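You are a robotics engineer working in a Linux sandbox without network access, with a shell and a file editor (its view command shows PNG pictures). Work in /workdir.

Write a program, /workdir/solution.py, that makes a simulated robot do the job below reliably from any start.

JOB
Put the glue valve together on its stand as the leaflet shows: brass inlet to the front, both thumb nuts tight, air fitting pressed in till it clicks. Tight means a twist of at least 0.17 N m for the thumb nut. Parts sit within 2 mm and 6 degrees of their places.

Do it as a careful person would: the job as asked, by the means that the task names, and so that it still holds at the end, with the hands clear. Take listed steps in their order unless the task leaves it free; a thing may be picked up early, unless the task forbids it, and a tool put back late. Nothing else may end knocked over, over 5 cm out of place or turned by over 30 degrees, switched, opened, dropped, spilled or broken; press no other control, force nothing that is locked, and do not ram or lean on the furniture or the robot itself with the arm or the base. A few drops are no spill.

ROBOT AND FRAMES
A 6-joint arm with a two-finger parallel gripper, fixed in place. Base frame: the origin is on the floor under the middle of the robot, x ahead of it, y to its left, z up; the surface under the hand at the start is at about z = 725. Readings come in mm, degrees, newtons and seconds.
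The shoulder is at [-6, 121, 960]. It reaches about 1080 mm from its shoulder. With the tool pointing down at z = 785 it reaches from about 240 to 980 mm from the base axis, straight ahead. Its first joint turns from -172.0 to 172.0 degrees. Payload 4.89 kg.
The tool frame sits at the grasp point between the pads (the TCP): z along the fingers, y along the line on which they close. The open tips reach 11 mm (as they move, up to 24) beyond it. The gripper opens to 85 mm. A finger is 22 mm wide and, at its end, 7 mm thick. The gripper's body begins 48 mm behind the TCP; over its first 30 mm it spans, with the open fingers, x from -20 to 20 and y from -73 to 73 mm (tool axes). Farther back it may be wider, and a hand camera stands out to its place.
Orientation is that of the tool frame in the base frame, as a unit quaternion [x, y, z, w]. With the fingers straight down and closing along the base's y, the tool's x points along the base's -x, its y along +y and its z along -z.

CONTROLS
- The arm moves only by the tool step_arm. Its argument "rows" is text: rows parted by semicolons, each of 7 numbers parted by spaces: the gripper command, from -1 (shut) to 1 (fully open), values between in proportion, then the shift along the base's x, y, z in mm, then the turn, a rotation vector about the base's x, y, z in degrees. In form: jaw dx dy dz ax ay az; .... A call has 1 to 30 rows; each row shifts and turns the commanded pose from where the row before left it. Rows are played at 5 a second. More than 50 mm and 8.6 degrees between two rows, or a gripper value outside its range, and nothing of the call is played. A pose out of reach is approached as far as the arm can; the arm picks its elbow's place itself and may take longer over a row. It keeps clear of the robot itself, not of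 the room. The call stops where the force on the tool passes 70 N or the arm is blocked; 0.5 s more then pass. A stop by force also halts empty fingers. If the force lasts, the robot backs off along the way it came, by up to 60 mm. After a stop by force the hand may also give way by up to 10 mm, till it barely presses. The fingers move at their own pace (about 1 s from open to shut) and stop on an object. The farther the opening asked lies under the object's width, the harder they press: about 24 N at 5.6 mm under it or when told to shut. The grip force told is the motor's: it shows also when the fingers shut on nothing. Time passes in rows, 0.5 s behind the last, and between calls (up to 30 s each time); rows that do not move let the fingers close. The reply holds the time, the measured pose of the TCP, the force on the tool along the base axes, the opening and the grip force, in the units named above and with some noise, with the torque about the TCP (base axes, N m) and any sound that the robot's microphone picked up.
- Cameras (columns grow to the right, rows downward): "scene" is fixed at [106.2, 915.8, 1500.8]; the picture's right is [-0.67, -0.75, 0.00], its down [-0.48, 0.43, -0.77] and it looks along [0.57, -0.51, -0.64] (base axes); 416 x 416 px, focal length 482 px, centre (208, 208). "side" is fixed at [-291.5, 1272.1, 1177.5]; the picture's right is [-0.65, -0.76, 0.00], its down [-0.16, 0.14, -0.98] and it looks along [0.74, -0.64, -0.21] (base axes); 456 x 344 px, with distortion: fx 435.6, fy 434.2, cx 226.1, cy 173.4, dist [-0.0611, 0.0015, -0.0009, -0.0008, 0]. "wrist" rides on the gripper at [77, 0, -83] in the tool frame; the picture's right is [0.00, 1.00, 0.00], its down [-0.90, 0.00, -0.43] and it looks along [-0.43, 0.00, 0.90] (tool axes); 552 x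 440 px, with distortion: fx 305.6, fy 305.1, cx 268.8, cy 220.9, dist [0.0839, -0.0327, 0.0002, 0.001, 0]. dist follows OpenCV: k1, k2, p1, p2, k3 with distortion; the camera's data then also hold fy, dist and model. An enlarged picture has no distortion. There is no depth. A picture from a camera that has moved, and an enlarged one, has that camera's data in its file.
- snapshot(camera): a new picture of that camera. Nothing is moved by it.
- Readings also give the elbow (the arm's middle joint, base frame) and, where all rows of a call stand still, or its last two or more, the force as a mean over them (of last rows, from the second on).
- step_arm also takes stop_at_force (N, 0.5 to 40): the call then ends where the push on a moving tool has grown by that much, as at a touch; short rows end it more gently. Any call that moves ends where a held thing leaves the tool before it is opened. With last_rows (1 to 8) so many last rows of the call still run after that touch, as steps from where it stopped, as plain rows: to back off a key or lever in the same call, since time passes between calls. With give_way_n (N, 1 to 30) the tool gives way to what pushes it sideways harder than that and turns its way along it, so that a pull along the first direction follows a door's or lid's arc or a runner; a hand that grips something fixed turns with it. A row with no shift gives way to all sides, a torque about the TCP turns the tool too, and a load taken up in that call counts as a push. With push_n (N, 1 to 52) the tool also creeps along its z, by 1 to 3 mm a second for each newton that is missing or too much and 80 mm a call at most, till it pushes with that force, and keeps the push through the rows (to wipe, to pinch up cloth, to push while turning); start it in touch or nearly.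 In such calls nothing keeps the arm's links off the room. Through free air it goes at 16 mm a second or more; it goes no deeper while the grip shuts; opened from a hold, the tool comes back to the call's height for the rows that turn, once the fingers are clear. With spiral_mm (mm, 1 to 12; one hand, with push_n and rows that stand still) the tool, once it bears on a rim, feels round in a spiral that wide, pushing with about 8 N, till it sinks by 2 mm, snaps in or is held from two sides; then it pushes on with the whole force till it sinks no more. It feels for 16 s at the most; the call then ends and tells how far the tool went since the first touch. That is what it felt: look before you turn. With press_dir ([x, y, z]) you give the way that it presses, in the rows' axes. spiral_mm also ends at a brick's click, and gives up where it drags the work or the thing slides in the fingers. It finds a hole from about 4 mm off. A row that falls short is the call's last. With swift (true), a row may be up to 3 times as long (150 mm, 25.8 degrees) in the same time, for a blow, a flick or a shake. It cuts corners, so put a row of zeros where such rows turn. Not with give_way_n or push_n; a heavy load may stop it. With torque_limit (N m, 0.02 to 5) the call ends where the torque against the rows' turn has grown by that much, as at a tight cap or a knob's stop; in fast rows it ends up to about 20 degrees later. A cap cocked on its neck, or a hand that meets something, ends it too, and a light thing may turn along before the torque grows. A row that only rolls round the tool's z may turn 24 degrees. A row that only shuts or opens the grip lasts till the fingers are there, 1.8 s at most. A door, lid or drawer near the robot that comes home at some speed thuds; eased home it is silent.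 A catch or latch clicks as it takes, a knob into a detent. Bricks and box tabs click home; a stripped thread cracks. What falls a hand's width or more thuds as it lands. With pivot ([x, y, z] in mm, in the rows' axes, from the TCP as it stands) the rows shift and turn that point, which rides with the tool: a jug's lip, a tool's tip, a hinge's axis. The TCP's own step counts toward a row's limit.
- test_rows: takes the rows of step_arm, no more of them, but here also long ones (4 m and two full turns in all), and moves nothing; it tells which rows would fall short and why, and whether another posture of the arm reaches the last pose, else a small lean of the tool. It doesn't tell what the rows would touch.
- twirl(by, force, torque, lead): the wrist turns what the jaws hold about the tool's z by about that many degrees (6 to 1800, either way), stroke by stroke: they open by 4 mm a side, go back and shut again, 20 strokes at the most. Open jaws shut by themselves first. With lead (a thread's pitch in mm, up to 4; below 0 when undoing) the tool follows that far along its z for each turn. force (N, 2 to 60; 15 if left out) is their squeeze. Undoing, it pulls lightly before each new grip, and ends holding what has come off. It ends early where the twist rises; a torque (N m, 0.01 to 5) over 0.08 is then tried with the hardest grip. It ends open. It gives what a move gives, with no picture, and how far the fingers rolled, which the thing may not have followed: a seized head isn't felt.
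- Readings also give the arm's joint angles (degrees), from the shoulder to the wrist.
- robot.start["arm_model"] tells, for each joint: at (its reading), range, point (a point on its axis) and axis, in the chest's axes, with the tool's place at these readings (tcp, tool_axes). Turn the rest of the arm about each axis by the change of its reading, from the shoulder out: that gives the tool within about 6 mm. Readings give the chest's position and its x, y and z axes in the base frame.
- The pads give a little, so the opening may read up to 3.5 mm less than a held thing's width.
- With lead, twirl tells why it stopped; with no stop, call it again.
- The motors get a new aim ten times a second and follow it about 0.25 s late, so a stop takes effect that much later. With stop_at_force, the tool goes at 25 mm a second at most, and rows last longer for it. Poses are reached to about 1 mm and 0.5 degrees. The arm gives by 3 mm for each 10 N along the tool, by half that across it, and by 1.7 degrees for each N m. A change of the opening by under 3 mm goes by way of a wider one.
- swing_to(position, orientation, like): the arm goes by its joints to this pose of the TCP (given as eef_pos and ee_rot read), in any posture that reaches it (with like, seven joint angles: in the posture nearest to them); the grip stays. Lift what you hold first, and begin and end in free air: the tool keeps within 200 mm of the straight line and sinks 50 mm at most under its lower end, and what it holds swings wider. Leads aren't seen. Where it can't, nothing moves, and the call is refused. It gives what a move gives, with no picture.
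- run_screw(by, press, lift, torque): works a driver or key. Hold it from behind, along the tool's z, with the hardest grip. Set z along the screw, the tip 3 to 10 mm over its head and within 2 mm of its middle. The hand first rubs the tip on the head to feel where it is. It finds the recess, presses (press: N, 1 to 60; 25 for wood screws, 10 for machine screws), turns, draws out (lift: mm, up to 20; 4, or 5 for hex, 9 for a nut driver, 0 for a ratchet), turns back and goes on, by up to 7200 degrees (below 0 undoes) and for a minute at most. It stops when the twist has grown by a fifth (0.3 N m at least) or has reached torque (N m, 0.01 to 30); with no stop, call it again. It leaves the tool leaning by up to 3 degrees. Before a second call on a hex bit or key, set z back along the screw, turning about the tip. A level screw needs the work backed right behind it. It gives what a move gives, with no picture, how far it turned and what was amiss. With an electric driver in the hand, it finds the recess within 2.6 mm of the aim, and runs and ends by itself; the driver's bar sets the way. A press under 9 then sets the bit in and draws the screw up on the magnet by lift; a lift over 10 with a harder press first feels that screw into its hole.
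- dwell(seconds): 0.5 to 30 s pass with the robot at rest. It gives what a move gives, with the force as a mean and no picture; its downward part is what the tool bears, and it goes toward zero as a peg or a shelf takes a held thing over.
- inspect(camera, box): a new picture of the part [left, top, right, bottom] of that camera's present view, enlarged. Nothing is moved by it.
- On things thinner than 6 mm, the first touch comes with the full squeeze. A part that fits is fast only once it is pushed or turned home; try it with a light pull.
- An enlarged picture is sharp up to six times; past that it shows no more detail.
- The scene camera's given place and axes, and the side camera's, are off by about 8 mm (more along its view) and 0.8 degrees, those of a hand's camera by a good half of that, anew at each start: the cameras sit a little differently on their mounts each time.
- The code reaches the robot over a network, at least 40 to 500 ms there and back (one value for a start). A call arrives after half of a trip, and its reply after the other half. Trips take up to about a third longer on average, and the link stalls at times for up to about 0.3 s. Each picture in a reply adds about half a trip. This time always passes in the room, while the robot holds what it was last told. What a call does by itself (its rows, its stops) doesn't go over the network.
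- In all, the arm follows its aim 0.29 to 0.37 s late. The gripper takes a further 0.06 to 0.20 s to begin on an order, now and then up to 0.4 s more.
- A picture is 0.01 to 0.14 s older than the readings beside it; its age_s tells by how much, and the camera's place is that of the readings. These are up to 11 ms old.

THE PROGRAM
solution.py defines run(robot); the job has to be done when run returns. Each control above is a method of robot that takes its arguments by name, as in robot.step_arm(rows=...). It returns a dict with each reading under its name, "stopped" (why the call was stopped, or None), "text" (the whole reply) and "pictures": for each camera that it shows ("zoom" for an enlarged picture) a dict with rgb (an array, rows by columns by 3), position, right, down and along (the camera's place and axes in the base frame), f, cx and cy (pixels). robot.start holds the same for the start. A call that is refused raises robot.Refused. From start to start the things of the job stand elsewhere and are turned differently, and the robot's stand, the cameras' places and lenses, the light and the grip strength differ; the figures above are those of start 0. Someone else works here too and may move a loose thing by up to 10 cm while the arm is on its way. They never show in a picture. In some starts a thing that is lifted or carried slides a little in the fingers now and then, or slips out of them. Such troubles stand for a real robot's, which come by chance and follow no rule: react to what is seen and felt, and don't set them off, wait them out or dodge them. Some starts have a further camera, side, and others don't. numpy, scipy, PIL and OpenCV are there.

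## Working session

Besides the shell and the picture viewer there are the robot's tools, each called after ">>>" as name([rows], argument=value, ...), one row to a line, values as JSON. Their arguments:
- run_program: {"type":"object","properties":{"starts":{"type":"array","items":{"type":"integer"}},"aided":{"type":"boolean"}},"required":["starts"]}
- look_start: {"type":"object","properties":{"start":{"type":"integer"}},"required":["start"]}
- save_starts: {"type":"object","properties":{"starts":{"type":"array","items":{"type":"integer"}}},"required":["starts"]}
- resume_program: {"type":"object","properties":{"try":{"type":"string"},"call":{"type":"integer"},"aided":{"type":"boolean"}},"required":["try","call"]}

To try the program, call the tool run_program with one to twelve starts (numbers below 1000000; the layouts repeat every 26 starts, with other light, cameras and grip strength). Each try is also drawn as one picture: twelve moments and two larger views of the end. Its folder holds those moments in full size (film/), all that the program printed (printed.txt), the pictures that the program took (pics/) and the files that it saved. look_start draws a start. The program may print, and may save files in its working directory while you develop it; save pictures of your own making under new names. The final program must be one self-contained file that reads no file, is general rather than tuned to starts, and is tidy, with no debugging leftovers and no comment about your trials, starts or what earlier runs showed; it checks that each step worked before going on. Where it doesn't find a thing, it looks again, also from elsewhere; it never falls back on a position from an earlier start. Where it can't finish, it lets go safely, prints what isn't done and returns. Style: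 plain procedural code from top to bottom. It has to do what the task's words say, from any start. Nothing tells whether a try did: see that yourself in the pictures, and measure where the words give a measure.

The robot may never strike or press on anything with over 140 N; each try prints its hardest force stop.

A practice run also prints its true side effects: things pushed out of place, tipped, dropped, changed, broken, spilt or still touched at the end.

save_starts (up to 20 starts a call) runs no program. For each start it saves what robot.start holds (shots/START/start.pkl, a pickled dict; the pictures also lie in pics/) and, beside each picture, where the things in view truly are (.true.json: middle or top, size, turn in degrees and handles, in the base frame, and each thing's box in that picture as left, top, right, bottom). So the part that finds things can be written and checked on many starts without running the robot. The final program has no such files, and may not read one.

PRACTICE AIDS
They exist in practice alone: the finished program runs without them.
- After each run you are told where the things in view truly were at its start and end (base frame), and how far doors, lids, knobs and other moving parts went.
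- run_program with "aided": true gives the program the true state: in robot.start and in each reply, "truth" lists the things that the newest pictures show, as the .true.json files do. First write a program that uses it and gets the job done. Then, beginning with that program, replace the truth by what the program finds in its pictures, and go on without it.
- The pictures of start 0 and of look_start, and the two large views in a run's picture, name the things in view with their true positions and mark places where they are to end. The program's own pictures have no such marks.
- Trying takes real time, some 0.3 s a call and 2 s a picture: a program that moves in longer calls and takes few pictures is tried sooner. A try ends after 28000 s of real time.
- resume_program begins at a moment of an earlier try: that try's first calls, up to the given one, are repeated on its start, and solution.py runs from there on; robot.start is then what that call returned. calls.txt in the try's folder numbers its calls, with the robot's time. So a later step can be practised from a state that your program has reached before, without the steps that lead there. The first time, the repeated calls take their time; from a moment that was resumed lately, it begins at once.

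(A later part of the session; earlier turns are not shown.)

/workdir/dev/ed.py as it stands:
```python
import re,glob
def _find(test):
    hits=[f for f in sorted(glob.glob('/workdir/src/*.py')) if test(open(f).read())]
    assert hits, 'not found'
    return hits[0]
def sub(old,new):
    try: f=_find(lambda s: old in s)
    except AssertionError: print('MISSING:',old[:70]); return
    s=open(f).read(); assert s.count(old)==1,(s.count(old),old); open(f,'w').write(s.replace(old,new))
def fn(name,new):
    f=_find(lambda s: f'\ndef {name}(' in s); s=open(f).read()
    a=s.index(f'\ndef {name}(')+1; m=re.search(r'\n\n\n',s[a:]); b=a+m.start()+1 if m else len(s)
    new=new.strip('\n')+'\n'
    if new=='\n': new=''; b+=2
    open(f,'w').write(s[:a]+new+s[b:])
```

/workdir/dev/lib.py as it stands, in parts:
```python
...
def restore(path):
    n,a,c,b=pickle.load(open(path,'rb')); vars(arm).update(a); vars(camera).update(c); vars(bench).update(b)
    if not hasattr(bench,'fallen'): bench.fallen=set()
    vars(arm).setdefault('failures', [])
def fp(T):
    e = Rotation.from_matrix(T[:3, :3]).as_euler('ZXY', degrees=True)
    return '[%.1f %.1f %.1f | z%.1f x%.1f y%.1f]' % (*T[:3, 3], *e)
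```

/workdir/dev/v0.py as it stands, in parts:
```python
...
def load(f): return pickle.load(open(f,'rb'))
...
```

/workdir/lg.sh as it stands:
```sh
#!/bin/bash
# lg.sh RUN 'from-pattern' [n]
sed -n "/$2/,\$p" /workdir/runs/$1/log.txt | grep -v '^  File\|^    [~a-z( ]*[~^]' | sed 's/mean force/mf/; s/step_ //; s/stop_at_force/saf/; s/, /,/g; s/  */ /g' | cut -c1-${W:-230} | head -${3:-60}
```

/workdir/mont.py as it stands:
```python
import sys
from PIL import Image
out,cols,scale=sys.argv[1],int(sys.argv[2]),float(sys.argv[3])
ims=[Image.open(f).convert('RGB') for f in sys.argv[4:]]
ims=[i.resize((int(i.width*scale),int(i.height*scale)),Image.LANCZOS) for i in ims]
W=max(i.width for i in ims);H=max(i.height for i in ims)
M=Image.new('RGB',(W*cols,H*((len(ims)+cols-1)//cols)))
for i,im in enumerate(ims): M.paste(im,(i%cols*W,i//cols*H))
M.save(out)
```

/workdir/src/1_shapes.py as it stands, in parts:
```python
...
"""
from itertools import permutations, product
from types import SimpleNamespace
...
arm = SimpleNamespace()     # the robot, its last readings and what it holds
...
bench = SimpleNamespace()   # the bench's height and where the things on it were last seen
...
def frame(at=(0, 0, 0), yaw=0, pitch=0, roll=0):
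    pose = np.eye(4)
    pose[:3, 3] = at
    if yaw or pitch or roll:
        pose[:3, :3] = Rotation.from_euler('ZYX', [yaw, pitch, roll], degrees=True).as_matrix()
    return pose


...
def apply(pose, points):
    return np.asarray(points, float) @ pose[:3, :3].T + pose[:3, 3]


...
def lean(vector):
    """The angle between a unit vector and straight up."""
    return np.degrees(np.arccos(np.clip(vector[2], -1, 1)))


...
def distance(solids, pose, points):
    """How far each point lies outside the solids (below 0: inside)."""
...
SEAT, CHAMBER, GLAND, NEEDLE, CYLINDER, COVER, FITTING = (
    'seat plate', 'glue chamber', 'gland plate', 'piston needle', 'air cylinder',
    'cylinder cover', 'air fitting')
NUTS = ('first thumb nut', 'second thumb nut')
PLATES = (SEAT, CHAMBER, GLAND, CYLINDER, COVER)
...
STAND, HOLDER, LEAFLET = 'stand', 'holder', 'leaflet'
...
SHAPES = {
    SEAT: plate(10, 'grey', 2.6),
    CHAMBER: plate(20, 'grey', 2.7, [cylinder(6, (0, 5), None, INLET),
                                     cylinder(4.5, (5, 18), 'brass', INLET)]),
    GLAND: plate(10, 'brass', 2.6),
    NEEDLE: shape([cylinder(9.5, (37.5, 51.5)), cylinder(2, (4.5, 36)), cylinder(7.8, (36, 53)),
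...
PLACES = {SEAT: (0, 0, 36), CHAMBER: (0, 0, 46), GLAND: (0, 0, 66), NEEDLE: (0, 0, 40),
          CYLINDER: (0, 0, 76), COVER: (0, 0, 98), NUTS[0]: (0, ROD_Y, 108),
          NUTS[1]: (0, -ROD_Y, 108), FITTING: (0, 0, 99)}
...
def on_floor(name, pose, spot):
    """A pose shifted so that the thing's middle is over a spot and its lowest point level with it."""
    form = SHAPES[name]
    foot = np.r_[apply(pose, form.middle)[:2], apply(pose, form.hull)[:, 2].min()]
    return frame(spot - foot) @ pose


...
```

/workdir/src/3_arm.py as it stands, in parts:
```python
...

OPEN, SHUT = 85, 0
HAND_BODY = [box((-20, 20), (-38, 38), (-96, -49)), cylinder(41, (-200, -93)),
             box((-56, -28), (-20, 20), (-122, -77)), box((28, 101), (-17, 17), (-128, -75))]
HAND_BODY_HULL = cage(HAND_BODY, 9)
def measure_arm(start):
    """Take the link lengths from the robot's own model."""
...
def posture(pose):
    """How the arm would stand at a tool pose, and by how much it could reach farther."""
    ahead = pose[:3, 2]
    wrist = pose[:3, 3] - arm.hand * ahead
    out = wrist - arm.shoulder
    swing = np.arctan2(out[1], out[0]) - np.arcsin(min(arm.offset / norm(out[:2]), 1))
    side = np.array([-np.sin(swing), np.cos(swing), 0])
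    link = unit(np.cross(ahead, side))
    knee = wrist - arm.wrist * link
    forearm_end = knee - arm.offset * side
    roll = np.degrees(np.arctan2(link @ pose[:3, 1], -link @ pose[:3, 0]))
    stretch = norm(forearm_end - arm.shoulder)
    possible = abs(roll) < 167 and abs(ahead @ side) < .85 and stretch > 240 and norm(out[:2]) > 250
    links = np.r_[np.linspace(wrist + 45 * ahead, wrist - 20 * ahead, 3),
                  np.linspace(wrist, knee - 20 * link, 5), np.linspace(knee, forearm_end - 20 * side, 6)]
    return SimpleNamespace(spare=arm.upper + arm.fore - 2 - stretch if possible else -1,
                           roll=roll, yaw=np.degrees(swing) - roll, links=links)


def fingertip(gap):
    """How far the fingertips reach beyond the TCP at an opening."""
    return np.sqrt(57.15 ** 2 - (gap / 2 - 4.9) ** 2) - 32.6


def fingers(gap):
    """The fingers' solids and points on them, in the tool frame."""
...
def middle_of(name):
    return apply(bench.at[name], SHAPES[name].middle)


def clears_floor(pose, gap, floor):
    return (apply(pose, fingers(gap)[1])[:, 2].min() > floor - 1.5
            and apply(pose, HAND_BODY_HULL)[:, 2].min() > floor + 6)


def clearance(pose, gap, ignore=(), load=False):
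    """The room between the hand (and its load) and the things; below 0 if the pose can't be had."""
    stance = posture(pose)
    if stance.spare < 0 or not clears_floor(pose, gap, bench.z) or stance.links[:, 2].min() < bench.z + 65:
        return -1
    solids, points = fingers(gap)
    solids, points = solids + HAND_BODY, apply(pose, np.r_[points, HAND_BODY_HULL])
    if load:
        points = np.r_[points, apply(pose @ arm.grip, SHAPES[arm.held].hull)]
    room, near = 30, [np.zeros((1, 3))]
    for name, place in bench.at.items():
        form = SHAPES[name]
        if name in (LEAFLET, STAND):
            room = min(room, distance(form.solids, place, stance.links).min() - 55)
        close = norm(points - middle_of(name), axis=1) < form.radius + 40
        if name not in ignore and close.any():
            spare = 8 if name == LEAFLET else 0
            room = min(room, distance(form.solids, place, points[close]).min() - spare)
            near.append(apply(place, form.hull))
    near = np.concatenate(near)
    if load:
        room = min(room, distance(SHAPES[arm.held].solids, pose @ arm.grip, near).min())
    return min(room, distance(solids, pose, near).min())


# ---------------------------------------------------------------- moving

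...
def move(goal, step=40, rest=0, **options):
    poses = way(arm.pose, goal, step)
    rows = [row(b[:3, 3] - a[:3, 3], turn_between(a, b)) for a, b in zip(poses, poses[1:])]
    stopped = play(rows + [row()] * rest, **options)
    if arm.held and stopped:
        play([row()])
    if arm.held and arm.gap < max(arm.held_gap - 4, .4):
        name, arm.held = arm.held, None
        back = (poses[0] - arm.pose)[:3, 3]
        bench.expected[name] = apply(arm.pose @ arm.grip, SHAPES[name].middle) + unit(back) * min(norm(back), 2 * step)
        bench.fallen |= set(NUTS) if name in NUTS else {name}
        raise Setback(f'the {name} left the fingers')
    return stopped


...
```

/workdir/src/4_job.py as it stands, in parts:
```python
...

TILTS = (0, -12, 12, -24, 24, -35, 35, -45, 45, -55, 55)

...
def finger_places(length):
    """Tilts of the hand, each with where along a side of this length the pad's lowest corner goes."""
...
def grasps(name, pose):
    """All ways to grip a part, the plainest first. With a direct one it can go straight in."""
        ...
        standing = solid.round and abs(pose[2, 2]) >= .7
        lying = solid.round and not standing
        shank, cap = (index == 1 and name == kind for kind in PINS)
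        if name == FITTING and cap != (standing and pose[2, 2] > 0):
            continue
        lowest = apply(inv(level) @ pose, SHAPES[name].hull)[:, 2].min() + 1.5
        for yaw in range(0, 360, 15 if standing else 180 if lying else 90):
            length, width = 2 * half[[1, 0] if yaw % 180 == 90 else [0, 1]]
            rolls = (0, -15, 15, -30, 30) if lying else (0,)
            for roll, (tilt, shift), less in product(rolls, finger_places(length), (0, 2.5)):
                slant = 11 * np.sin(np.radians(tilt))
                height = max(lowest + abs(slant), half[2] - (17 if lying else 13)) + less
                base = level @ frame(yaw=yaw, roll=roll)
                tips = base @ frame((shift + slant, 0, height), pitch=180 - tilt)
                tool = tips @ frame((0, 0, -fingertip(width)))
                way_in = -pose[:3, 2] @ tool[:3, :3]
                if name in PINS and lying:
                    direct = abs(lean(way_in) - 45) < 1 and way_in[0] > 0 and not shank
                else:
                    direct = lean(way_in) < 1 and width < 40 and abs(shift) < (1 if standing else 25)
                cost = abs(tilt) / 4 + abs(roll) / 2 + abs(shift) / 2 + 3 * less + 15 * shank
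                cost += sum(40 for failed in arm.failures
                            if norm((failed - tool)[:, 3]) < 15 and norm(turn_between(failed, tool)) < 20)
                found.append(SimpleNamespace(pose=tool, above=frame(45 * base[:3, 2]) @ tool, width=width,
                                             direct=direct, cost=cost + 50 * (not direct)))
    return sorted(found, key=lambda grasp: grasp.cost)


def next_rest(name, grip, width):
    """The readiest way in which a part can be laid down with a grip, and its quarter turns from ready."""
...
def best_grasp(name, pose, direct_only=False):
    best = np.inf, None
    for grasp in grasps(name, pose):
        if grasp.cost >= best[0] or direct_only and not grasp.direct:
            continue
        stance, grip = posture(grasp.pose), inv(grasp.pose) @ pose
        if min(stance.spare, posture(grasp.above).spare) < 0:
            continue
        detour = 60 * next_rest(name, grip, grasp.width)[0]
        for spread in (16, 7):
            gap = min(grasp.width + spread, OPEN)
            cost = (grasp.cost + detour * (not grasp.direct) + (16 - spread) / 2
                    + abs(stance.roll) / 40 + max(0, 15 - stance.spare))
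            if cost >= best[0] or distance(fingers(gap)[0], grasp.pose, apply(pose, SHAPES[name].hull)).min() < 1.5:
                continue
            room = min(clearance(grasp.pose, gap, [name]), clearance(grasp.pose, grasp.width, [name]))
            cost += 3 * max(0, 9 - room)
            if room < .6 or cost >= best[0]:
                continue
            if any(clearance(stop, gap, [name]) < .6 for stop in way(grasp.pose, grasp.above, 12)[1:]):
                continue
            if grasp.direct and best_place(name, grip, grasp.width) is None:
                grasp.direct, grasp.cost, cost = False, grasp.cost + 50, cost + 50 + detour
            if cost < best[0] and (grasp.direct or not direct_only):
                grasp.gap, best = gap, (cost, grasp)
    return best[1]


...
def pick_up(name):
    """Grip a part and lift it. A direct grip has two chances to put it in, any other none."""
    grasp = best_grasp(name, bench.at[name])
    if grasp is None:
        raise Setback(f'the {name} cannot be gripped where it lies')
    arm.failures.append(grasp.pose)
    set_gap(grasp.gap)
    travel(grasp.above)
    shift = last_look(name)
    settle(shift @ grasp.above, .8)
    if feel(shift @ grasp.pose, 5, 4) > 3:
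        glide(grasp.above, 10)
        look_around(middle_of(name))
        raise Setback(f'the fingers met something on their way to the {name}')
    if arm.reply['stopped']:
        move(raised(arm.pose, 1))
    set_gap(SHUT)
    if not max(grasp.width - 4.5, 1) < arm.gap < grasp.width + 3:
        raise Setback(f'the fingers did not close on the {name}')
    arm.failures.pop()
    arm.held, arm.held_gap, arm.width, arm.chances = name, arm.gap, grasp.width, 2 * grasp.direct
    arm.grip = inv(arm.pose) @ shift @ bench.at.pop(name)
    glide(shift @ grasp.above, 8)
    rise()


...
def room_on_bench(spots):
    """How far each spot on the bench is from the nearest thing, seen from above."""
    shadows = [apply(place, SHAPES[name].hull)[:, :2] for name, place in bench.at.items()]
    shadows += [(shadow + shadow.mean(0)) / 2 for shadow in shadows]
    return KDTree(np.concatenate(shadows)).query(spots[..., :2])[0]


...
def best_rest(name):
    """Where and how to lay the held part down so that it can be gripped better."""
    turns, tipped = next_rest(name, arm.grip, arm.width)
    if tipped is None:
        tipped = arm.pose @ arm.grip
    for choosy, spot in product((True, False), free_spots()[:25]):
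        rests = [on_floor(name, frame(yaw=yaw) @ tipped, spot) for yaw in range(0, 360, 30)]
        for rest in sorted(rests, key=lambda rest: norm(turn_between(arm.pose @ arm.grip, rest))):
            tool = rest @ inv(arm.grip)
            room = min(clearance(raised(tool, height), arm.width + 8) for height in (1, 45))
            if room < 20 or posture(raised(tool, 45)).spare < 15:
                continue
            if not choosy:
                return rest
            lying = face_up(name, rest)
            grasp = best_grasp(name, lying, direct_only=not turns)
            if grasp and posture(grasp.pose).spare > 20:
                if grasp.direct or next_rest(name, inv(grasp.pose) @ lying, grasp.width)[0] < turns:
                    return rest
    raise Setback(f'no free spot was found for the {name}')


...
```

```bash
cd /workdir; W=170 ./lg.sh 022_start17 'advance (second' 32 | grep -v '1x d\[0. 0. 0'; echo; W=170 ./lg.sh 022_start19 'advance (glue' 16 | grep -v ' #[0-9]* [0-9]*x';  W=170 ./lg.sh 022_start22 'advance (glue' 44| grep -v ' #[0-9]* [0-9]*x'; python3 mont.py pics/a.png 3 .9 runs/022_start{17,19,22}/film/11*
```

```text
> advance (second thumb nut) #361 cpu51
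 #362 22x d[ 64.3 132.4 -164.1] -> [865.7,543.8,822.3] F[1.1,-0.8,0.0] T[0.03,-0.01,0.0] gap85.4 g0.1 
 refine o61 #364 first thumb nut 1 (0.83,[893.6 618.1 725.1 | z-4.1 x0.0 y-0.0]) moved 0.5
 refine o62 #364 first thumb nut 1 (0.76,[894.6 619.5 724.9 | z-4.1 x5.3 y-3.5]) moved 1.3
 #365 30x d[-46.6 58.9 -12.5] -> [816.8,603.4,810.7] F[-1.0,-0.4,-0.2] T[-0.02,0.03,-0.01] gap85.4 g0.1 
 #366 15x d[-21.7 27.5 -5.8] -> [794.8,631.2,804.5] F[-0.7,0.1,0.1] T[0.02,-0.04,-0.02] gap85.4 g0.0 
 refine o63 #368 first thumb nut 2 (0.73,[893.4 617.8 725.1 | z-4.1 x0.0 y-0.0]) moved 0.8
 refine o64 #368 first thumb nut 2 (0.73,[893.3 618.1 725.6 | z-4.1 x1.5 y-0.2]) moved 0.9
 measure (second thumb nut) = True
> pick_up (second thumb nut) #368 cpu51
 best_grasp (second thumb nut) = grasp[887.8 612.9 752.6 | z40.9 x0.0 y145.0] w25.0 gap41.0 direct=False cost59 spare13
 #369 2x d[0. 0. 0.] -> [794.8,631.2,804.5] F[0.6,0.4,-0.1] T[0.0,0.03,0.03] gap41.4 g0.0 mf: [0.1,-0.06,0.14]
 #370 23x d[ 93. -18.3 -6.9] -> [886.6,612.1,798.8] F[-0.2,0.0,-1.2] T[0.02,-0.01,0.0] gap41.4 g0.0 
 refine o65 #372 first thumb nut 1 (0.82,[892.7 617.1 725.1 | z-4.1 x0.0 y-0.0]) moved 1.0
 last_look (second thumb nut) = [-0.8 -0.7 0.0 | z-0.0 x0.0 y0.0]
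 #373 12x d[ 0.4 0. -46.2] {'saf': 5} -> [887.2,613.6,752.3] F[1.4,-1.0,0.0] T[0.0,0.01,0.01] gap41.4 g0.1 
 #374 2x d[0. 0. 0.] -> [887.2,613.5,752.2] F[1.1,-0.7,0.3] T[-0.02,-0.03,-0.01] gap0.0 g12.8 mf: [-0.1,-0.18,-0.01]
!! pick_up: the fingers did not close on the second thumb nut #374
> advance (second thumb nut) #374 cpu52
 #375 2x d[0. 0. 0.] -> [887.2,613.5,752.1] F[-0.1,0.8,0.4] T[-0.02,0.02,0.05] gap8.1 g0.1 mf: [0.15,-0.21,0.12]
 #376 4x d[ 0. 0. 37.4] -> [887.0,613.6,788.4] F[-0.1,0.5,1.2] T[-0.02,-0.01,0.01] gap8.1 g0.0 
 #377 2x d[0. 0. 0.] -> [887.0,613.7,788.5] F[-0.7,0.2,0.3] T[0.0,0.0,-0.03] gap85.4 g0.1 mf: [-0.04,-0.16,-0.06]
 #378 24x d[-72.6 -7.3 34.4] -> [813.4,606.5,823.7] F[-0.4,0.0,0.0] T[-0.01,-0.01,0.01] gap85.4 g0.0 
 refine o66 #380 first thumb nut 1 (0.00,[880.2 626.6 725.1 | z-12.1 x0.0 y-0.0]) moved 0.3
 refine o67 #380 first thumb nut 1 (0.00,[880.2 627.0 725.1 | z-12.1 x0.1 y-0.2]) moved 0.1
 measure (second thumb nut) = False
 #381 4x d[-23.9 -2.8 118.5] -> [788.2,602.7,941.9] F[-0.1,-0.1,0.5] T[-0.01,0.01,-0.02] gap85.4 g0.1 

> advance (glue chamber) #116 cpu31
 refine o7 #119 glue chamber 1 (0.91,[851.3 652.7 724.8 | z-128.8 x0.0 y0.0]) moved 0.4
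 refine o8 #119 glue chamber 1 (0.91,[851.1 652.9 725.2 | z-128.7 x-1.4 y0.1]) moved 0.6
 refine o9 #123 glue chamber 2 (0.88,[851.3 652.7 724.8 | z-128.8 x0.0 y0.0]) moved 0.4
 refine o10 #123 glue chamber 2 (0.89,[851.4 652.7 725.1 | z-128.8 x0.4 y0.6]) moved 0.6
 measure (glue chamber) = True
> pick_up (glue chamber) #123 cpu32
 best_grasp (glue chamber) = None
!! pick_up: the glue chamber cannot be gripped where it lies #123
> advance (glue chamber) #123 cpu32
> advance (glue chamber) #112 cpu36
 refine o7 #115 glue chamber 1 (0.89,[933.1 469.1 724.7 | z-0.5 x0.0 y-0.0]) moved 0.4
 refine o8 #115 glue chamber 1 (0.89,[932.4 469.1 724.9 | z-0.5 x0.1 y2.1]) moved 0.8
 refine o9 #118 glue chamber 2 (0.85,[933.0 469.0 724.7 | z-0.5 x0.0 y-0.0]) moved 0.3
 refine o10 #118 glue chamber 2 (0.78,[934.2 469.9 723.2 | z-0.4 x1.4 y-3.2]) moved 2.2
 measure (glue chamber) = True
> pick_up (glue chamber) #118 cpu37
 best_grasp (glue chamber) = grasp[930.9 469.0 744.6 | z-0.5 x0.0 y145.0] w74.0 gap85 direct=False cost59 spare36
 refine o11 #121 glue chamber 1 (-0.00,[934.6 469.8 724.7 | z-1.6 x0.0 y-0.0]) moved 1.9
!! last_look: the glue chamber has moved #121
> advance (glue chamber) #121 cpu37
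 refine o12 #124 glue chamber 1 (0.01,[941.2 477.1 724.7 | z-3.5 x0.0 y-0.0]) moved 0.4
 refine o13 #124 glue chamber 1 (0.01,[940.9 476.4 724.8 | z-4.1 x-1.5 y-0.5]) moved 0.6
 measure (glue chamber) = False
 note_sightings ((.)) = (glue chamber,gland plate,first thumb nut)
 refine o14 #130 glue chamber 1 (0.87,[989.8 539.6 724.7 | z2.5 x0.0 y-0.0]) moved 0.2
 refine o15 #130 glue chamber 1 (0.88,[989.9 540.0 724.5 | z2.6 x1.3 y-0.2]) moved 0.3
 refine o16 #133 glue chamber 2 (0.83,[989.8 539.7 724.7 | z2.4 x0.0 y0.0]) moved 0.1
 refine o17 #133 glue chamber 2 (0.84,[990.0 539.8 724.3 | z2.5 x0.2 y-0.4]) moved 0.5
 measure (glue chamber) = True
> pick_up (glue chamber) #133 cpu40
 best_grasp (glue chamber) = None
!! pick_up: the glue chamber cannot be gripped where it lies #133
> advance (glue chamber) #133 cpu40
 refine o18 #136 glue chamber 1 (0.87,[989.7 539.6 724.7 | z2.4 x0.0 y0.0]) moved 0.1
 refine o19 #136 glue chamber 1 (0.83,[992.4 541.0 722.9 | z3.0 x4.4 y-6.9]) moved 3.5
```

View /workdir/pics/a.png

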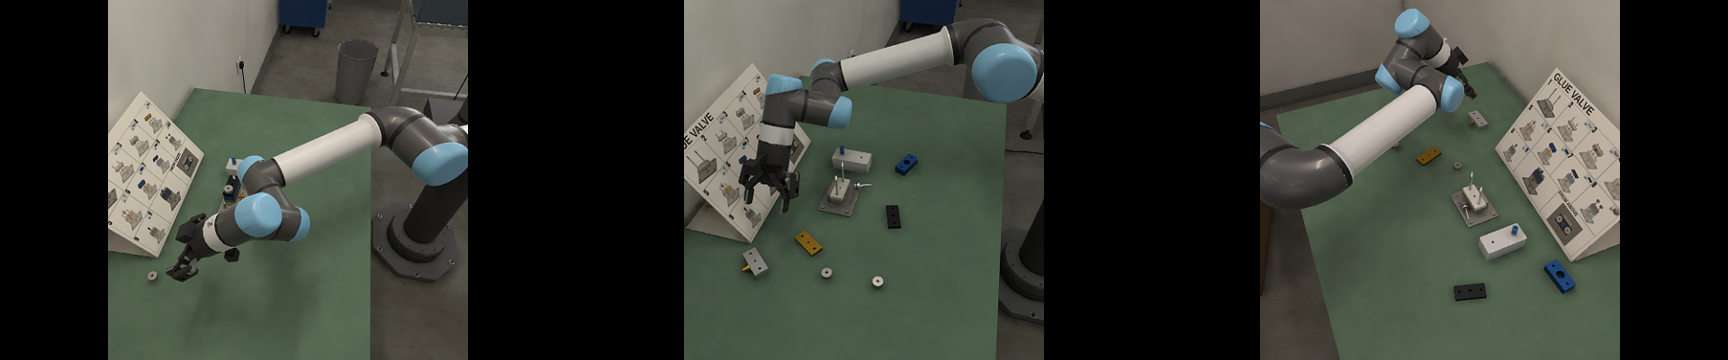

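```bash
cd /workdir && cat > dev/layouts.py <<'EOF'
exec(open('/workdir/dev/lib.py').read())
restore(sorted(glob.glob('/workdir/runs/022_start19/state*.pkl'))[0])
def truth(s):
    T={}
    for f in glob.glob(f'/workdir/shots/{s}/pics/000_*.true.json'):
        for t in json.load(open(f))['things']: T[(t['name'],tuple(t['centre']))]=t
    return list(T.values())
def setup(s):
    st=pickle.load(open(f'/workdir/shots/{s}/start.pkl','rb')); measure_arm(st)
    bench.at={}; bench.z=725; nuts=list(NUTS); arm.failures=[]; arm.held=None; bench.done=[]
    for t in truth(s):
        n=t['name']; c=np.array(t['centre'])
        if n=='thumb nut': bench.at[nuts.pop(0)]=frame((*c[:2],725))
        elif n in PLATES: bench.at[n]=on_floor(n,frame(yaw=t['yaw']+90),np.r_[c[:2],725])
        elif n==FITTING:
            bench.at[n]=frame((*c[:2],756)); bench.at[HOLDER]=frame((c[0]-30,c[1],725)); bench.at[STAND]=frame((c[0]-40,c[1]+140,725))
        elif n==NEEDLE: bench.at[n]=on_floor(n,frame(yaw=t['yaw']+90,pitch=90),np.r_[c[:2],725])
        elif n==LEAFLET: bench.at[n]=frame((*c[:2],725),t['yaw']+90)@frame((-72,0,0))
if __name__=='__main__':
    print(arm.upper,arm.fore,arm.offset,arm.wrist,arm.hand, fp(bench.at[LEAFLET]))
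    for s in range(26):
        setup(s); print(s,arm.shoulder.round(), LEAFLET in bench.at, len(bench.at), {n.split()[-1][:5] if 'plate' not in n else n[:4]:int(norm((middle_of(n)-arm.shoulder)[:2])) for n in PLACES if n in bench.at and norm((middle_of(n)-arm.shoulder)[:2])>930})
    print([t for t in truth(19) if t['name']==LEAFLET])
    for tilt in (35,45,50,55,60,65,70):
      o=[]
      for yaw in range(-60,61,15):
        r=900
        while True:
            P=frame((arm.shoulder[0]+r,arm.shoulder[1],725+1.5+11*np.sin(np.radians(tilt))),yaw,180-tilt)@frame((0,0,-fingertip(25)))
            if posture(P).spare<0: break
            r+=2
        o.append((r,int(posture(P).links[:,2].min()-725)))
      print(tilt,o)
EOF
python3 dev/layouts.py; grep -h "^   leaflet" runs/0{19,22}*/log.txt
```

```text
424.99081922535373 391.96231973899245 133.94845999999998 99.96673999999999 242.02142000000003 [894.2 402.1 724.8 | z-1.0 x0.0 y0.0]
0 [ 60.  -0. 960.] False 11 {'chamb': 1016}
1 [ 60.   0. 960.] False 11 {'glan': 983}
2 [ 60.  -0. 960.] False 11 {'glan': 963}
3 [ 60.  -0. 960.] False 11 {'glan': 952}
4 [ 60.   0. 960.] False 11 {'chamb': 965, 'glan': 1046}
5 [ 60.  -0. 960.] False 11 {'nut': 942}
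6 [ 60.   0. 960.] False 11 {}
7 [ 60.   0. 960.] False 11 {'chamb': 1053, 'glan': 937}
8 [ 60.   0. 960.] False 11 {}
9 [ 60.   0. 960.] False 11 {}
10 [ 60.   0. 960.] False 11 {'chamb': 1014}
11 [ 60.   0. 960.] False 11 {'nut': 932}
12 [ 60.   0. 960.] False 11 {'glan': 933}
13 [ 60.   0. 960.] False 11 {'chamb': 955, 'needl': 944}
14 [ 60.  -0. 960.] False 11 {}
15 [ 60.  -0. 960.] False 11 {}
16 [ 60.  -0. 960.] False 11 {}
17 [ 60.  -0. 960.] False 11 {'chamb': 936, 'nut': 1037}
18 [ 60.   0. 960.] False 11 {}
19 [ 60.  -0. 960.] False 11 {'chamb': 1034}
20 [ 60.   0. 960.] False 11 {}
21 [ 60.   0. 960.] False 11 {}
22 [ 60.   0. 960.] False 11 {'chamb': 983}
23 [ 60.   0. 960.] False 11 {'chamb': 983, 'nut': 939}
24 [ 60.   0. 960.] False 11 {'cylin': 935}
25 [ 60.   0. 960.] False 11 {}
[]
35 [(986, 185), (1014, 171), (1038, 161), (1052, 157), (1058, 157), (1054, 161), (1042, 171), (1020, 186), (990, 188)]
45 [(992, 146), (1026, 128), (1052, 117), (1070, 113), (1078, 113), (1074, 117), (1060, 127), (1036, 146), (1002, 165)]
50 [(992, 123), (1026, 104), (1056, 93), (1076, 89), (1084, 89), (1080, 93), (1064, 103), (1040, 123), (1004, 151)]
55 [(990, 98), (1026, 78), (1056, 69), (1078, 65), (1088, 65), (1082, 68), (1066, 78), (1042, 98), (1006, 134)]
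60 [(984, 71), (1022, 52), (1054, 43), (1078, 40), (1088, 40), (1082, 43), (1064, 52), (1040, 71), (900, 121)]
65 [(976, 43), (1014, 25), (1050, 18), (1074, 15), (1086, 15), (1080, 17), (1060, 24), (1034, 43), (900, 99)]
70 [(900, 13), (1002, -2), (1040, -7), (1068, -9), (1080, -9), (1072, -8), (1052, -2), (900, 18), (900, 75)]
   leaflet [844.0 388.0 724.8 | z1.0 x0.0 y0.0] [988.8 390.6 820.5]
   leaflet [947.4 312.0 725.5 | z-1.0 x0.0 y0.0] [1092.2  309.5  821.2]
   leaflet [848.1 451.8 724.7 | z-1.0 x0.0 y0.0] [992.9 449.3 820.3]
   leaflet [839.6 390.9 725.2 | z2.0 x0.0 y0.0] [984.4 395.9 820.8]
   leaflet [954.2 171.4 724.6 | z12.0 x0.0 y0.0] [1095.9  201.5  820.3]
   leaflet [999.6 408.2 725.1 | z1.0 x0.0 y0.0] [1144.5  410.7  820.8]
   leaflet [894.2 402.1 724.8 | z-1.0 x0.0 y0.0] [1039.   399.6  820.5]
   leaflet [977.7 199.5 724.7 | z-2.0 x0.0 y0.0] [1122.5  194.5  820.4]
```

```bash
cd /workdir && ls runs/022_start19/pics | sed -n 1,200p | grep png | tr '\n' ' ' | cut -c1-900; grep -h -o '"name": "leaflet"[^}]*' -r shots runs/007_start19 2>/dev/null | head -3; cat > dev/t3.py <<'EOF'
exec(open('/workdir/dev/lib.py').read())
restore('runs/022_start19/state123.pkl')
n=CHAMBER;pose=bench.at[n]
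for g in grasps(n,pose):
    if posture(g.pose).spare>0 and clears_floor(g.pose,85,bench.z):
        gap=min(85,g.width+7)
        print(fp(g.pose),g.width,round(posture(g.pose).spare),round(clearance(g.pose,gap,[n]),1),round(clearance(g.pose,gap,[n,LEAFLET]),1), round(distance(SHAPES[LEAFLET].solids,bench.at[LEAFLET],posture(g.pose).links).min()), round(distance(SHAPES[STAND].solids,bench.at[STAND],posture(g.pose).links).min()))
EOF
python3 dev/t3.py | head -30
```

```text
000_scene.png 000_side.png 000_wrist.png 005_zoom.png 009_zoom.png 013_zoom.png 017_zoom.png 020_zoom.png 024_zoom.png 028_zoom.png 031_zoom.png 035_zoom.png 039_zoom.png 042_zoom.png 046_zoom.png 049_zoom.png 053_zoom.png 056_zoom.png 060_zoom.png 063_zoom.png 067_zoom.png 071_zoom.png 074_zoom.png 078_zoom.png 082_zoom.png 086_zoom.png 090_zoom.png 093_zoom.png 097_zoom.png 101_zoom.png 104_zoom.png 109_zoom.png 118_zoom.png 141_zoom.png 145_zoom.png 150_zoom.png 153_zoom.png 158_zoom.png 161_zoom.png 166_zoom.png 169_zoom.png 174_zoom.png 177_zoom.png 182_zoom.png 185_zoom.png 190_zoom.png 193_zoom.png 198_zoom.png 201_zoom.png 205_zoom.png 209_zoom.png 213_zoom.png 216_zoom.png 221_zoom.png 224_zoom.png 229_zoom.png 232_zoom.png 236_zoom.png 239_zoom.png 244_zoom.png 247_zoom.png 252_zoom.png 
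[850.0 651.0 744.7 | z-128.8 x0.0 y-145.0] 74.0 18 -4.8 -4.8 185 50
[850.0 651.0 744.7 | z51.2 x-0.0 y145.0] 74.0 18 -4.8 -4.8 185 50
[849.7 650.6 744.5 | z-128.8 x0.0 y-135.0] 74.0 35 -40.3 -40.3 180 15
[855.0 657.3 744.7 | z-128.8 x0.0 y-145.0] 74.0 10 -2.7 -2.4 181 53
[845.0 644.8 744.7 | z-128.8 x0.0 y-145.0] 74.0 25 -5.9 -5.9 189 49
[845.0 644.8 744.7 | z51.2 x-0.0 y145.0] 74.0 25 -5.9 -5.9 189 49
[855.0 657.3 744.7 | z51.2 x-0.0 y145.0] 74.0 10 -2.7 -2.4 181 53
[849.4 650.3 743.8 | z-128.8 x0.0 y-125.0] 74.0 41 -1 -1 166 7
[854.7 656.9 744.5 | z-128.8 x0.0 y-135.0] 74.0 27 -43.5 -43.5 175 11
[844.7 644.4 744.5 | z-128.8 x0.0 y-135.0] 74.0 42 -43.6 -43.6 185 11
[850.0 651.0 747.2 | z-128.8 x0.0 y-145.0] 74.0 18 -2.3 -2.3 186 53
[850.0 651.0 747.2 | z51.2 x-0.0 y145.0] 74.0 18 -2.3 -2.3 186 53
[854.4 656.6 743.8 | z-128.8 x0.0 y-125.0] 74.0 33 -1 -1 161 11
[844.4 644.1 743.8 | z-128.8 x0.0 y-125.0] 74.0 49 -1 -1 171 9
[849.7 650.6 747.0 | z-128.8 x0.0 y-135.0] 74.0 35 -38.8 -38.8 181 16
[855.0 657.3 747.2 | z-128.8 x0.0 y-145.0] 74.0 10 -1.8 -0.1 182 55
[845.0 644.8 747.2 | z-128.8 x0.0 y-145.0] 74.0 26 -3.4 -3.4 191 52
[845.0 644.8 747.2 | z51.2 x-0.0 y145.0] 74.0 26 -3.4 -3.4 191 52
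[855.0 657.3 747.2 | z51.2 x-0.0 y145.0] 74.0 10 -1.8 -0.1 182 55
[849.4 650.3 746.3 | z-128.8 x0.0 y-125.0] 74.0 41 -1 -1 167 7
[854.7 656.9 747.0 | z-128.8 x0.0 y-135.0] 74.0 27 -41.6 -41.6 176 13
[844.7 644.4 747.0 | z-128.8 x0.0 y-135.0] 74.0 43 -41.7 -41.7 186 13
[854.4 656.6 746.3 | z-128.8 x0.0 y-125.0] 74.0 34 -1 -1 162 11
[844.4 644.1 746.3 | z-128.8 x0.0 y-125.0] 74.0 49 -45.7 -45.7 172 9
```

```bash
cd /workdir && python3 - <<'EOF'
exec(open('/workdir/dev/ed.py').read())
sub('''    links = np.r_[np.linspace(wrist + 45 * ahead, wrist - 20 * ahead, 3),
                  np.linspace(wrist, knee - 20 * link, 5), np.linspace(knee, forearm_end - 20 * side, 6)]
    return SimpleNamespace(spare=arm.upper + arm.fore - 2 - stretch if possible else -1,
                           roll=roll, yaw=np.degrees(swing) - roll, links=links)
''','''    inward = (arm.shoulder - forearm_end) / stretch
    bend = np.arccos(np.clip((arm.fore ** 2 + stretch ** 2 - arm.upper ** 2) / (2 * arm.fore * stretch), -1, 1))
    elbow = forearm_end + arm.fore * (np.cos(bend) * inward + np.sin(bend) * np.cross(side, inward))
    links = np.array([(wrist + 45 * ahead, wrist - 20 * ahead), (wrist, knee - 12 * link),
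                      (knee, forearm_end - 20 * side), (forearm_end, (forearm_end + elbow) / 2)])
    return SimpleNamespace(spare=arm.upper + arm.fore - 2 - stretch if possible else -1,
                           roll=roll, yaw=np.degrees(swing) - roll, links=links)
''')
fn('clearance','''
def clearance(pose, gap, ignore=(), load=False):
    """The room between the arm (and its load) and the things; below 0 if the pose can't be had."""
    stance = posture(pose)
    if stance.spare < 0 or not clears_floor(pose, gap, bench.z):
        return -1
    links = np.linspace(stance.links[:, 0], stance.links[:, 1], 12)
    underside = links[..., 2].min() - LINK_RADIUS
    solids, points = fingers(gap)
    solids, points = solids + HAND_BODY, apply(pose, np.r_[points, HAND_BODY_HULL])
    if load:
        points = np.r_[points, apply(pose @ arm.grip, SHAPES[arm.held].hull)]
    room, near = min(30, underside - bench.z - 8), [np.zeros((1, 3))]
    for name, place in bench.at.items():
        form, middle, doubt = SHAPES[name], middle_of(name), 8 * (name == LEAFLET)
        if underside < middle[2] + form.radius + 30:
            room = min(room, distance(form.solids, place, links).min() - LINK_RADIUS - doubt)
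        close = norm(points - middle, axis=1) < form.radius + 40
        if name not in ignore and close.any():
            room = min(room, distance(form.solids, place, points[close]).min() - doubt)
            near.append(apply(place, form.hull))
    near = np.concatenate(near)
    if load:
        room = min(room, distance(SHAPES[arm.held].solids, pose @ arm.grip, near).min())
    return min(room, distance(solids, pose, near).min())
''')
sub("OPEN, SHUT = 85, 0\n","OPEN, SHUT = 85, 0\nLINK_RADIUS = 45\n")
sub("TILTS = (0, -12, 12, -24, 24, -35, 35, -45, 45, -55, 55)","TILTS = (0, -12, 12, -24, 24, -30, 30, -35, 35, -40, 40, -45, 45, -54, 54)")
sub('''            rolls = (0, -15, 15, -30, 30) if lying else (0,)
            for roll, (tilt, shift), less in product(rolls, finger_places(length), (0, 2.5)):''','''            slews = (0,) if standing else (0, -15, 15, -30, 30) if lying else (0, -11, 11, -22, 22)
            for slew, (tilt, shift), less in product(slews, finger_places(length), (0, 2.5)):
                roll, skew = (slew, 0) if lying else (0, slew)''')
sub('''                tips = base @ frame((shift + slant, 0, height), pitch=180 - tilt)
                tool = tips @ frame((0, 0, -fingertip(width)))
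''','''                tips = base @ frame((shift + slant, 0, height))
                hand = frame(pitch=180 - tilt) @ frame((0, 0, -fingertip(width)))
                tool = tips @ frame(yaw=skew) @ hand
''')
sub("direct = lean(way_in) < 1 and width < 40 and abs(shift) < (1 if standing else 25)","direct = lean(way_in) < 1 and width < 40 and abs(shift) < (1 if standing else 25) and not skew")
sub("abs(roll) / 2 + abs(shift) / 2 + 3 * less","abs(roll) / 2 + 2 * abs(skew) + abs(shift) / 2 + 3 * less")
sub('''width=width,
                                             direct=direct, cost=cost + 50 * (not direct)))''','''width=width,
                                             square=tips @ hand, direct=direct, cost=cost + 50 * (not direct)))''')
sub("stance, grip = posture(grasp.pose), inv(grasp.pose) @ pose","stance, grip = posture(grasp.pose), inv(grasp.square) @ pose")
sub("next_rest(name, inv(grasp.pose) @ lying","next_rest(name, inv(grasp.square) @ lying")
sub("arm.grip = inv(arm.pose) @ shift @ bench.at.pop(name)","arm.grip = inv(arm.pose) @ shift @ grasp.pose @ inv(grasp.square) @ bench.at.pop(name)")
sub("< arm.gap < grasp.width + 3:","< arm.gap < grasp.width + (3 if grasp.direct else 9):")
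sub("if arm.held and arm.gap < max(arm.held_gap - 4, .4):","if arm.held and arm.gap < max(arm.width - 5.5, .4):")
sub("arm.held, arm.held_gap, arm.width, arm.chances = name, arm.gap, grasp.width, 2 * grasp.direct","arm.held, arm.width, arm.chances = name, grasp.width, 2 * grasp.direct")
fn('frame','''
@cache
def rotation(yaw, pitch, roll):
    return Rotation.from_euler('ZYX', [yaw, pitch, roll], degrees=True).as_matrix()


def frame(at=(0, 0, 0), yaw=0, pitch=0, roll=0):
    pose = np.eye(4)
    pose[:3, :3], pose[:3, 3] = rotation(yaw, pitch, roll), at
    return pose
''')
sub("from itertools import permutations","from functools import cache\nfrom itertools import permutations")
EOF
cat > dev/mc.py <<'EOF'
__name__='x'
exec(open('/workdir/dev/layouts.py').read())
rng=np.random.default_rng(0); tot=bad=0
for s in range(26):
    setup(s); bench.at[LEAFLET]=bench.at[STAND]@frame((178,0,0)); o=[]
    for n in (*PLATES,NEEDLE,*NUTS):
        P=bench.at[n]; R=norm((middle_of(n)-arm.shoulder)[:2])
        if R<900: continue
        t=time.time(); g=best_grasp(n,P)
        line=f'{s} {n} {R:.0f} '+('NONE' if g is None else f'tilt{lean(-g.pose[:3,2]):.0f} c{g.cost:.0f} sp{posture(g.pose).spare:.0f} room{clearance(g.pose,g.gap,[n]):.0f}')+f' {time.time()-t:.1f}s |'
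        if R>950:
          for a in range(0,360,30):
            Q=frame(frame(yaw=a)[:3,0]*90)@P; bench.at.pop(n); 
            if room_on_bench(apply(Q,SHAPES[n].hull)).min()>15 and distance(SHAPES[LEAFLET].solids,bench.at[LEAFLET],apply(Q,SHAPES[n].hull)).min()>10:
                bench.at[n]=Q; g=best_grasp(n,Q); tot+=1
                if g is None: bad+=1; line+=f' {norm((middle_of(n)-arm.shoulder)[:2]):.0f}'
            bench.at[n]=P
        print(line,flush=True)
print(bad,tot)
EOF
time python3 dev/mc.py
```

```text
Traceback (most recent call last):
  File "/workdir/dev/mc.py", line 15, in <module>
    bench.at[n]=Q; g=best_grasp(n,Q); tot+=1
                     ~~~~~~~~~~^^^^^
  File "/workdir/src/4_job.py", line 115, in best_grasp
    if cost >= best[0] or distance(fingers(gap)[0], grasp.pose, apply(pose, SHAPES[name].hull)).min() < 1.5:
                                   ~~~~~~~^^^^^
  File "/workdir/src/3_arm.py", line 60, in fingers
    arm.fingers[gap] = solids, np.r_[cage(solids[:4], 4), cage(solids[4:], 8)]
                                     ~~~~^^^^^^^^^^^^^^^
  File "/workdir/src/1_shapes.py", line 131, in cage
    return np.concatenate([solid_edges(solid, spacing)[:, 0] for solid in solids])
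                           ~~~~~~~~~~~^^^^^^^^^^^^^^^^
  File "/workdir/src/1_shapes.py", line 125, in solid_edges
    edges = [line(a * solid.half, b * solid.half, spacing)
             ~~~~^^^^^^^^^^^^^^^^^^^^^^^^^^^^^^^^^^^^^^^^^
TypeError: 'str' object is not callable

real	0m0.921s
user	0m1.011s
sys	0m0.052s
```

```bash
cd /workdir && sed -i 's/\bline\b/txt/g' dev/mc.py && time python3 dev/mc.py
```

```text
0 glue chamber 1017 tilt30 c58 sp14 room20 0.1s | 1085 1105 1103 1079
1 gland plate 984 tilt24 c56 sp29 room30 0.1s |
1 piston needle 914 tilt45 c11 sp121 room15 0.1s |
2 gland plate 963 tilt24 c56 sp53 room30 0.1s |
3 gland plate 953 tilt24 c56 sp41 room19 0.1s |
3 first thumb nut 904 tilt0 c0 sp21 room16 0.4s |
4 glue chamber 965 tilt24 c56 sp17 room30 0.1s |
4 gland plate 1046 tilt45 c87 sp8 room8 0.3s | 1106 1131 1135 1117 1081
5 seat plate 906 tilt0 c0 sp19 room28 0.1s |
5 first thumb nut 923 tilt12 c53 sp53 room30 0.2s |
5 second thumb nut 943 tilt12 c53 sp32 room30 0.1s |
6 seat plate 909 tilt0 c0 sp15 room30 0.1s |
7 glue chamber 1054 tilt45 c120 sp16 room25 0.5s | 1119 1141 1141 1119 1081 1080
7 gland plate 937 tilt0 c10 sp7 room13 0.2s |
7 piston needle 908 tilt47 c26 sp107 room17 0.3s |
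10 glue chamber 1015 tilt24 c66 sp20 room30 0.1s | 1092 1105
10 second thumb nut 900 tilt0 c0 sp24 room30 0.3s |
11 first thumb nut 932 tilt12 c53 sp44 room30 0.1s |
12 gland plate 933 tilt0 c10 sp7 room30 0.1s |
13 glue chamber 956 tilt12 c75 sp26 room13 0.4s |
13 piston needle 945 tilt47 c26 sp77 room9 0.2s |
15 gland plate 913 tilt0 c0 sp12 room30 0.1s |
17 glue chamber 937 tilt0 c10 sp4 room4 0.1s |
17 first thumb nut 1037 tilt40 c60 sp23 room22 0.2s | 1127 1120 1093
19 glue chamber 1035 tilt35 c59 sp17 room5 0.4s | 1124 1120 1094
22 glue chamber 983 tilt30 c58 sp27 room24 0.1s | 1073 1061
23 glue chamber 984 tilt24 c66 sp49 room30 0.1s |
23 first thumb nut 939 tilt12 c53 sp36 room23 0.1s |
24 seat plate 926 tilt12 c53 sp44 room30 0.1s |
24 air cylinder 935 tilt0 c10 sp10 room13 0.1s |
25 glue chamber 924 tilt0 c10 sp16 room30 0.1s |
25 107
real	0m30.666s
user	0m29.514s
sys	0m0.084s
```

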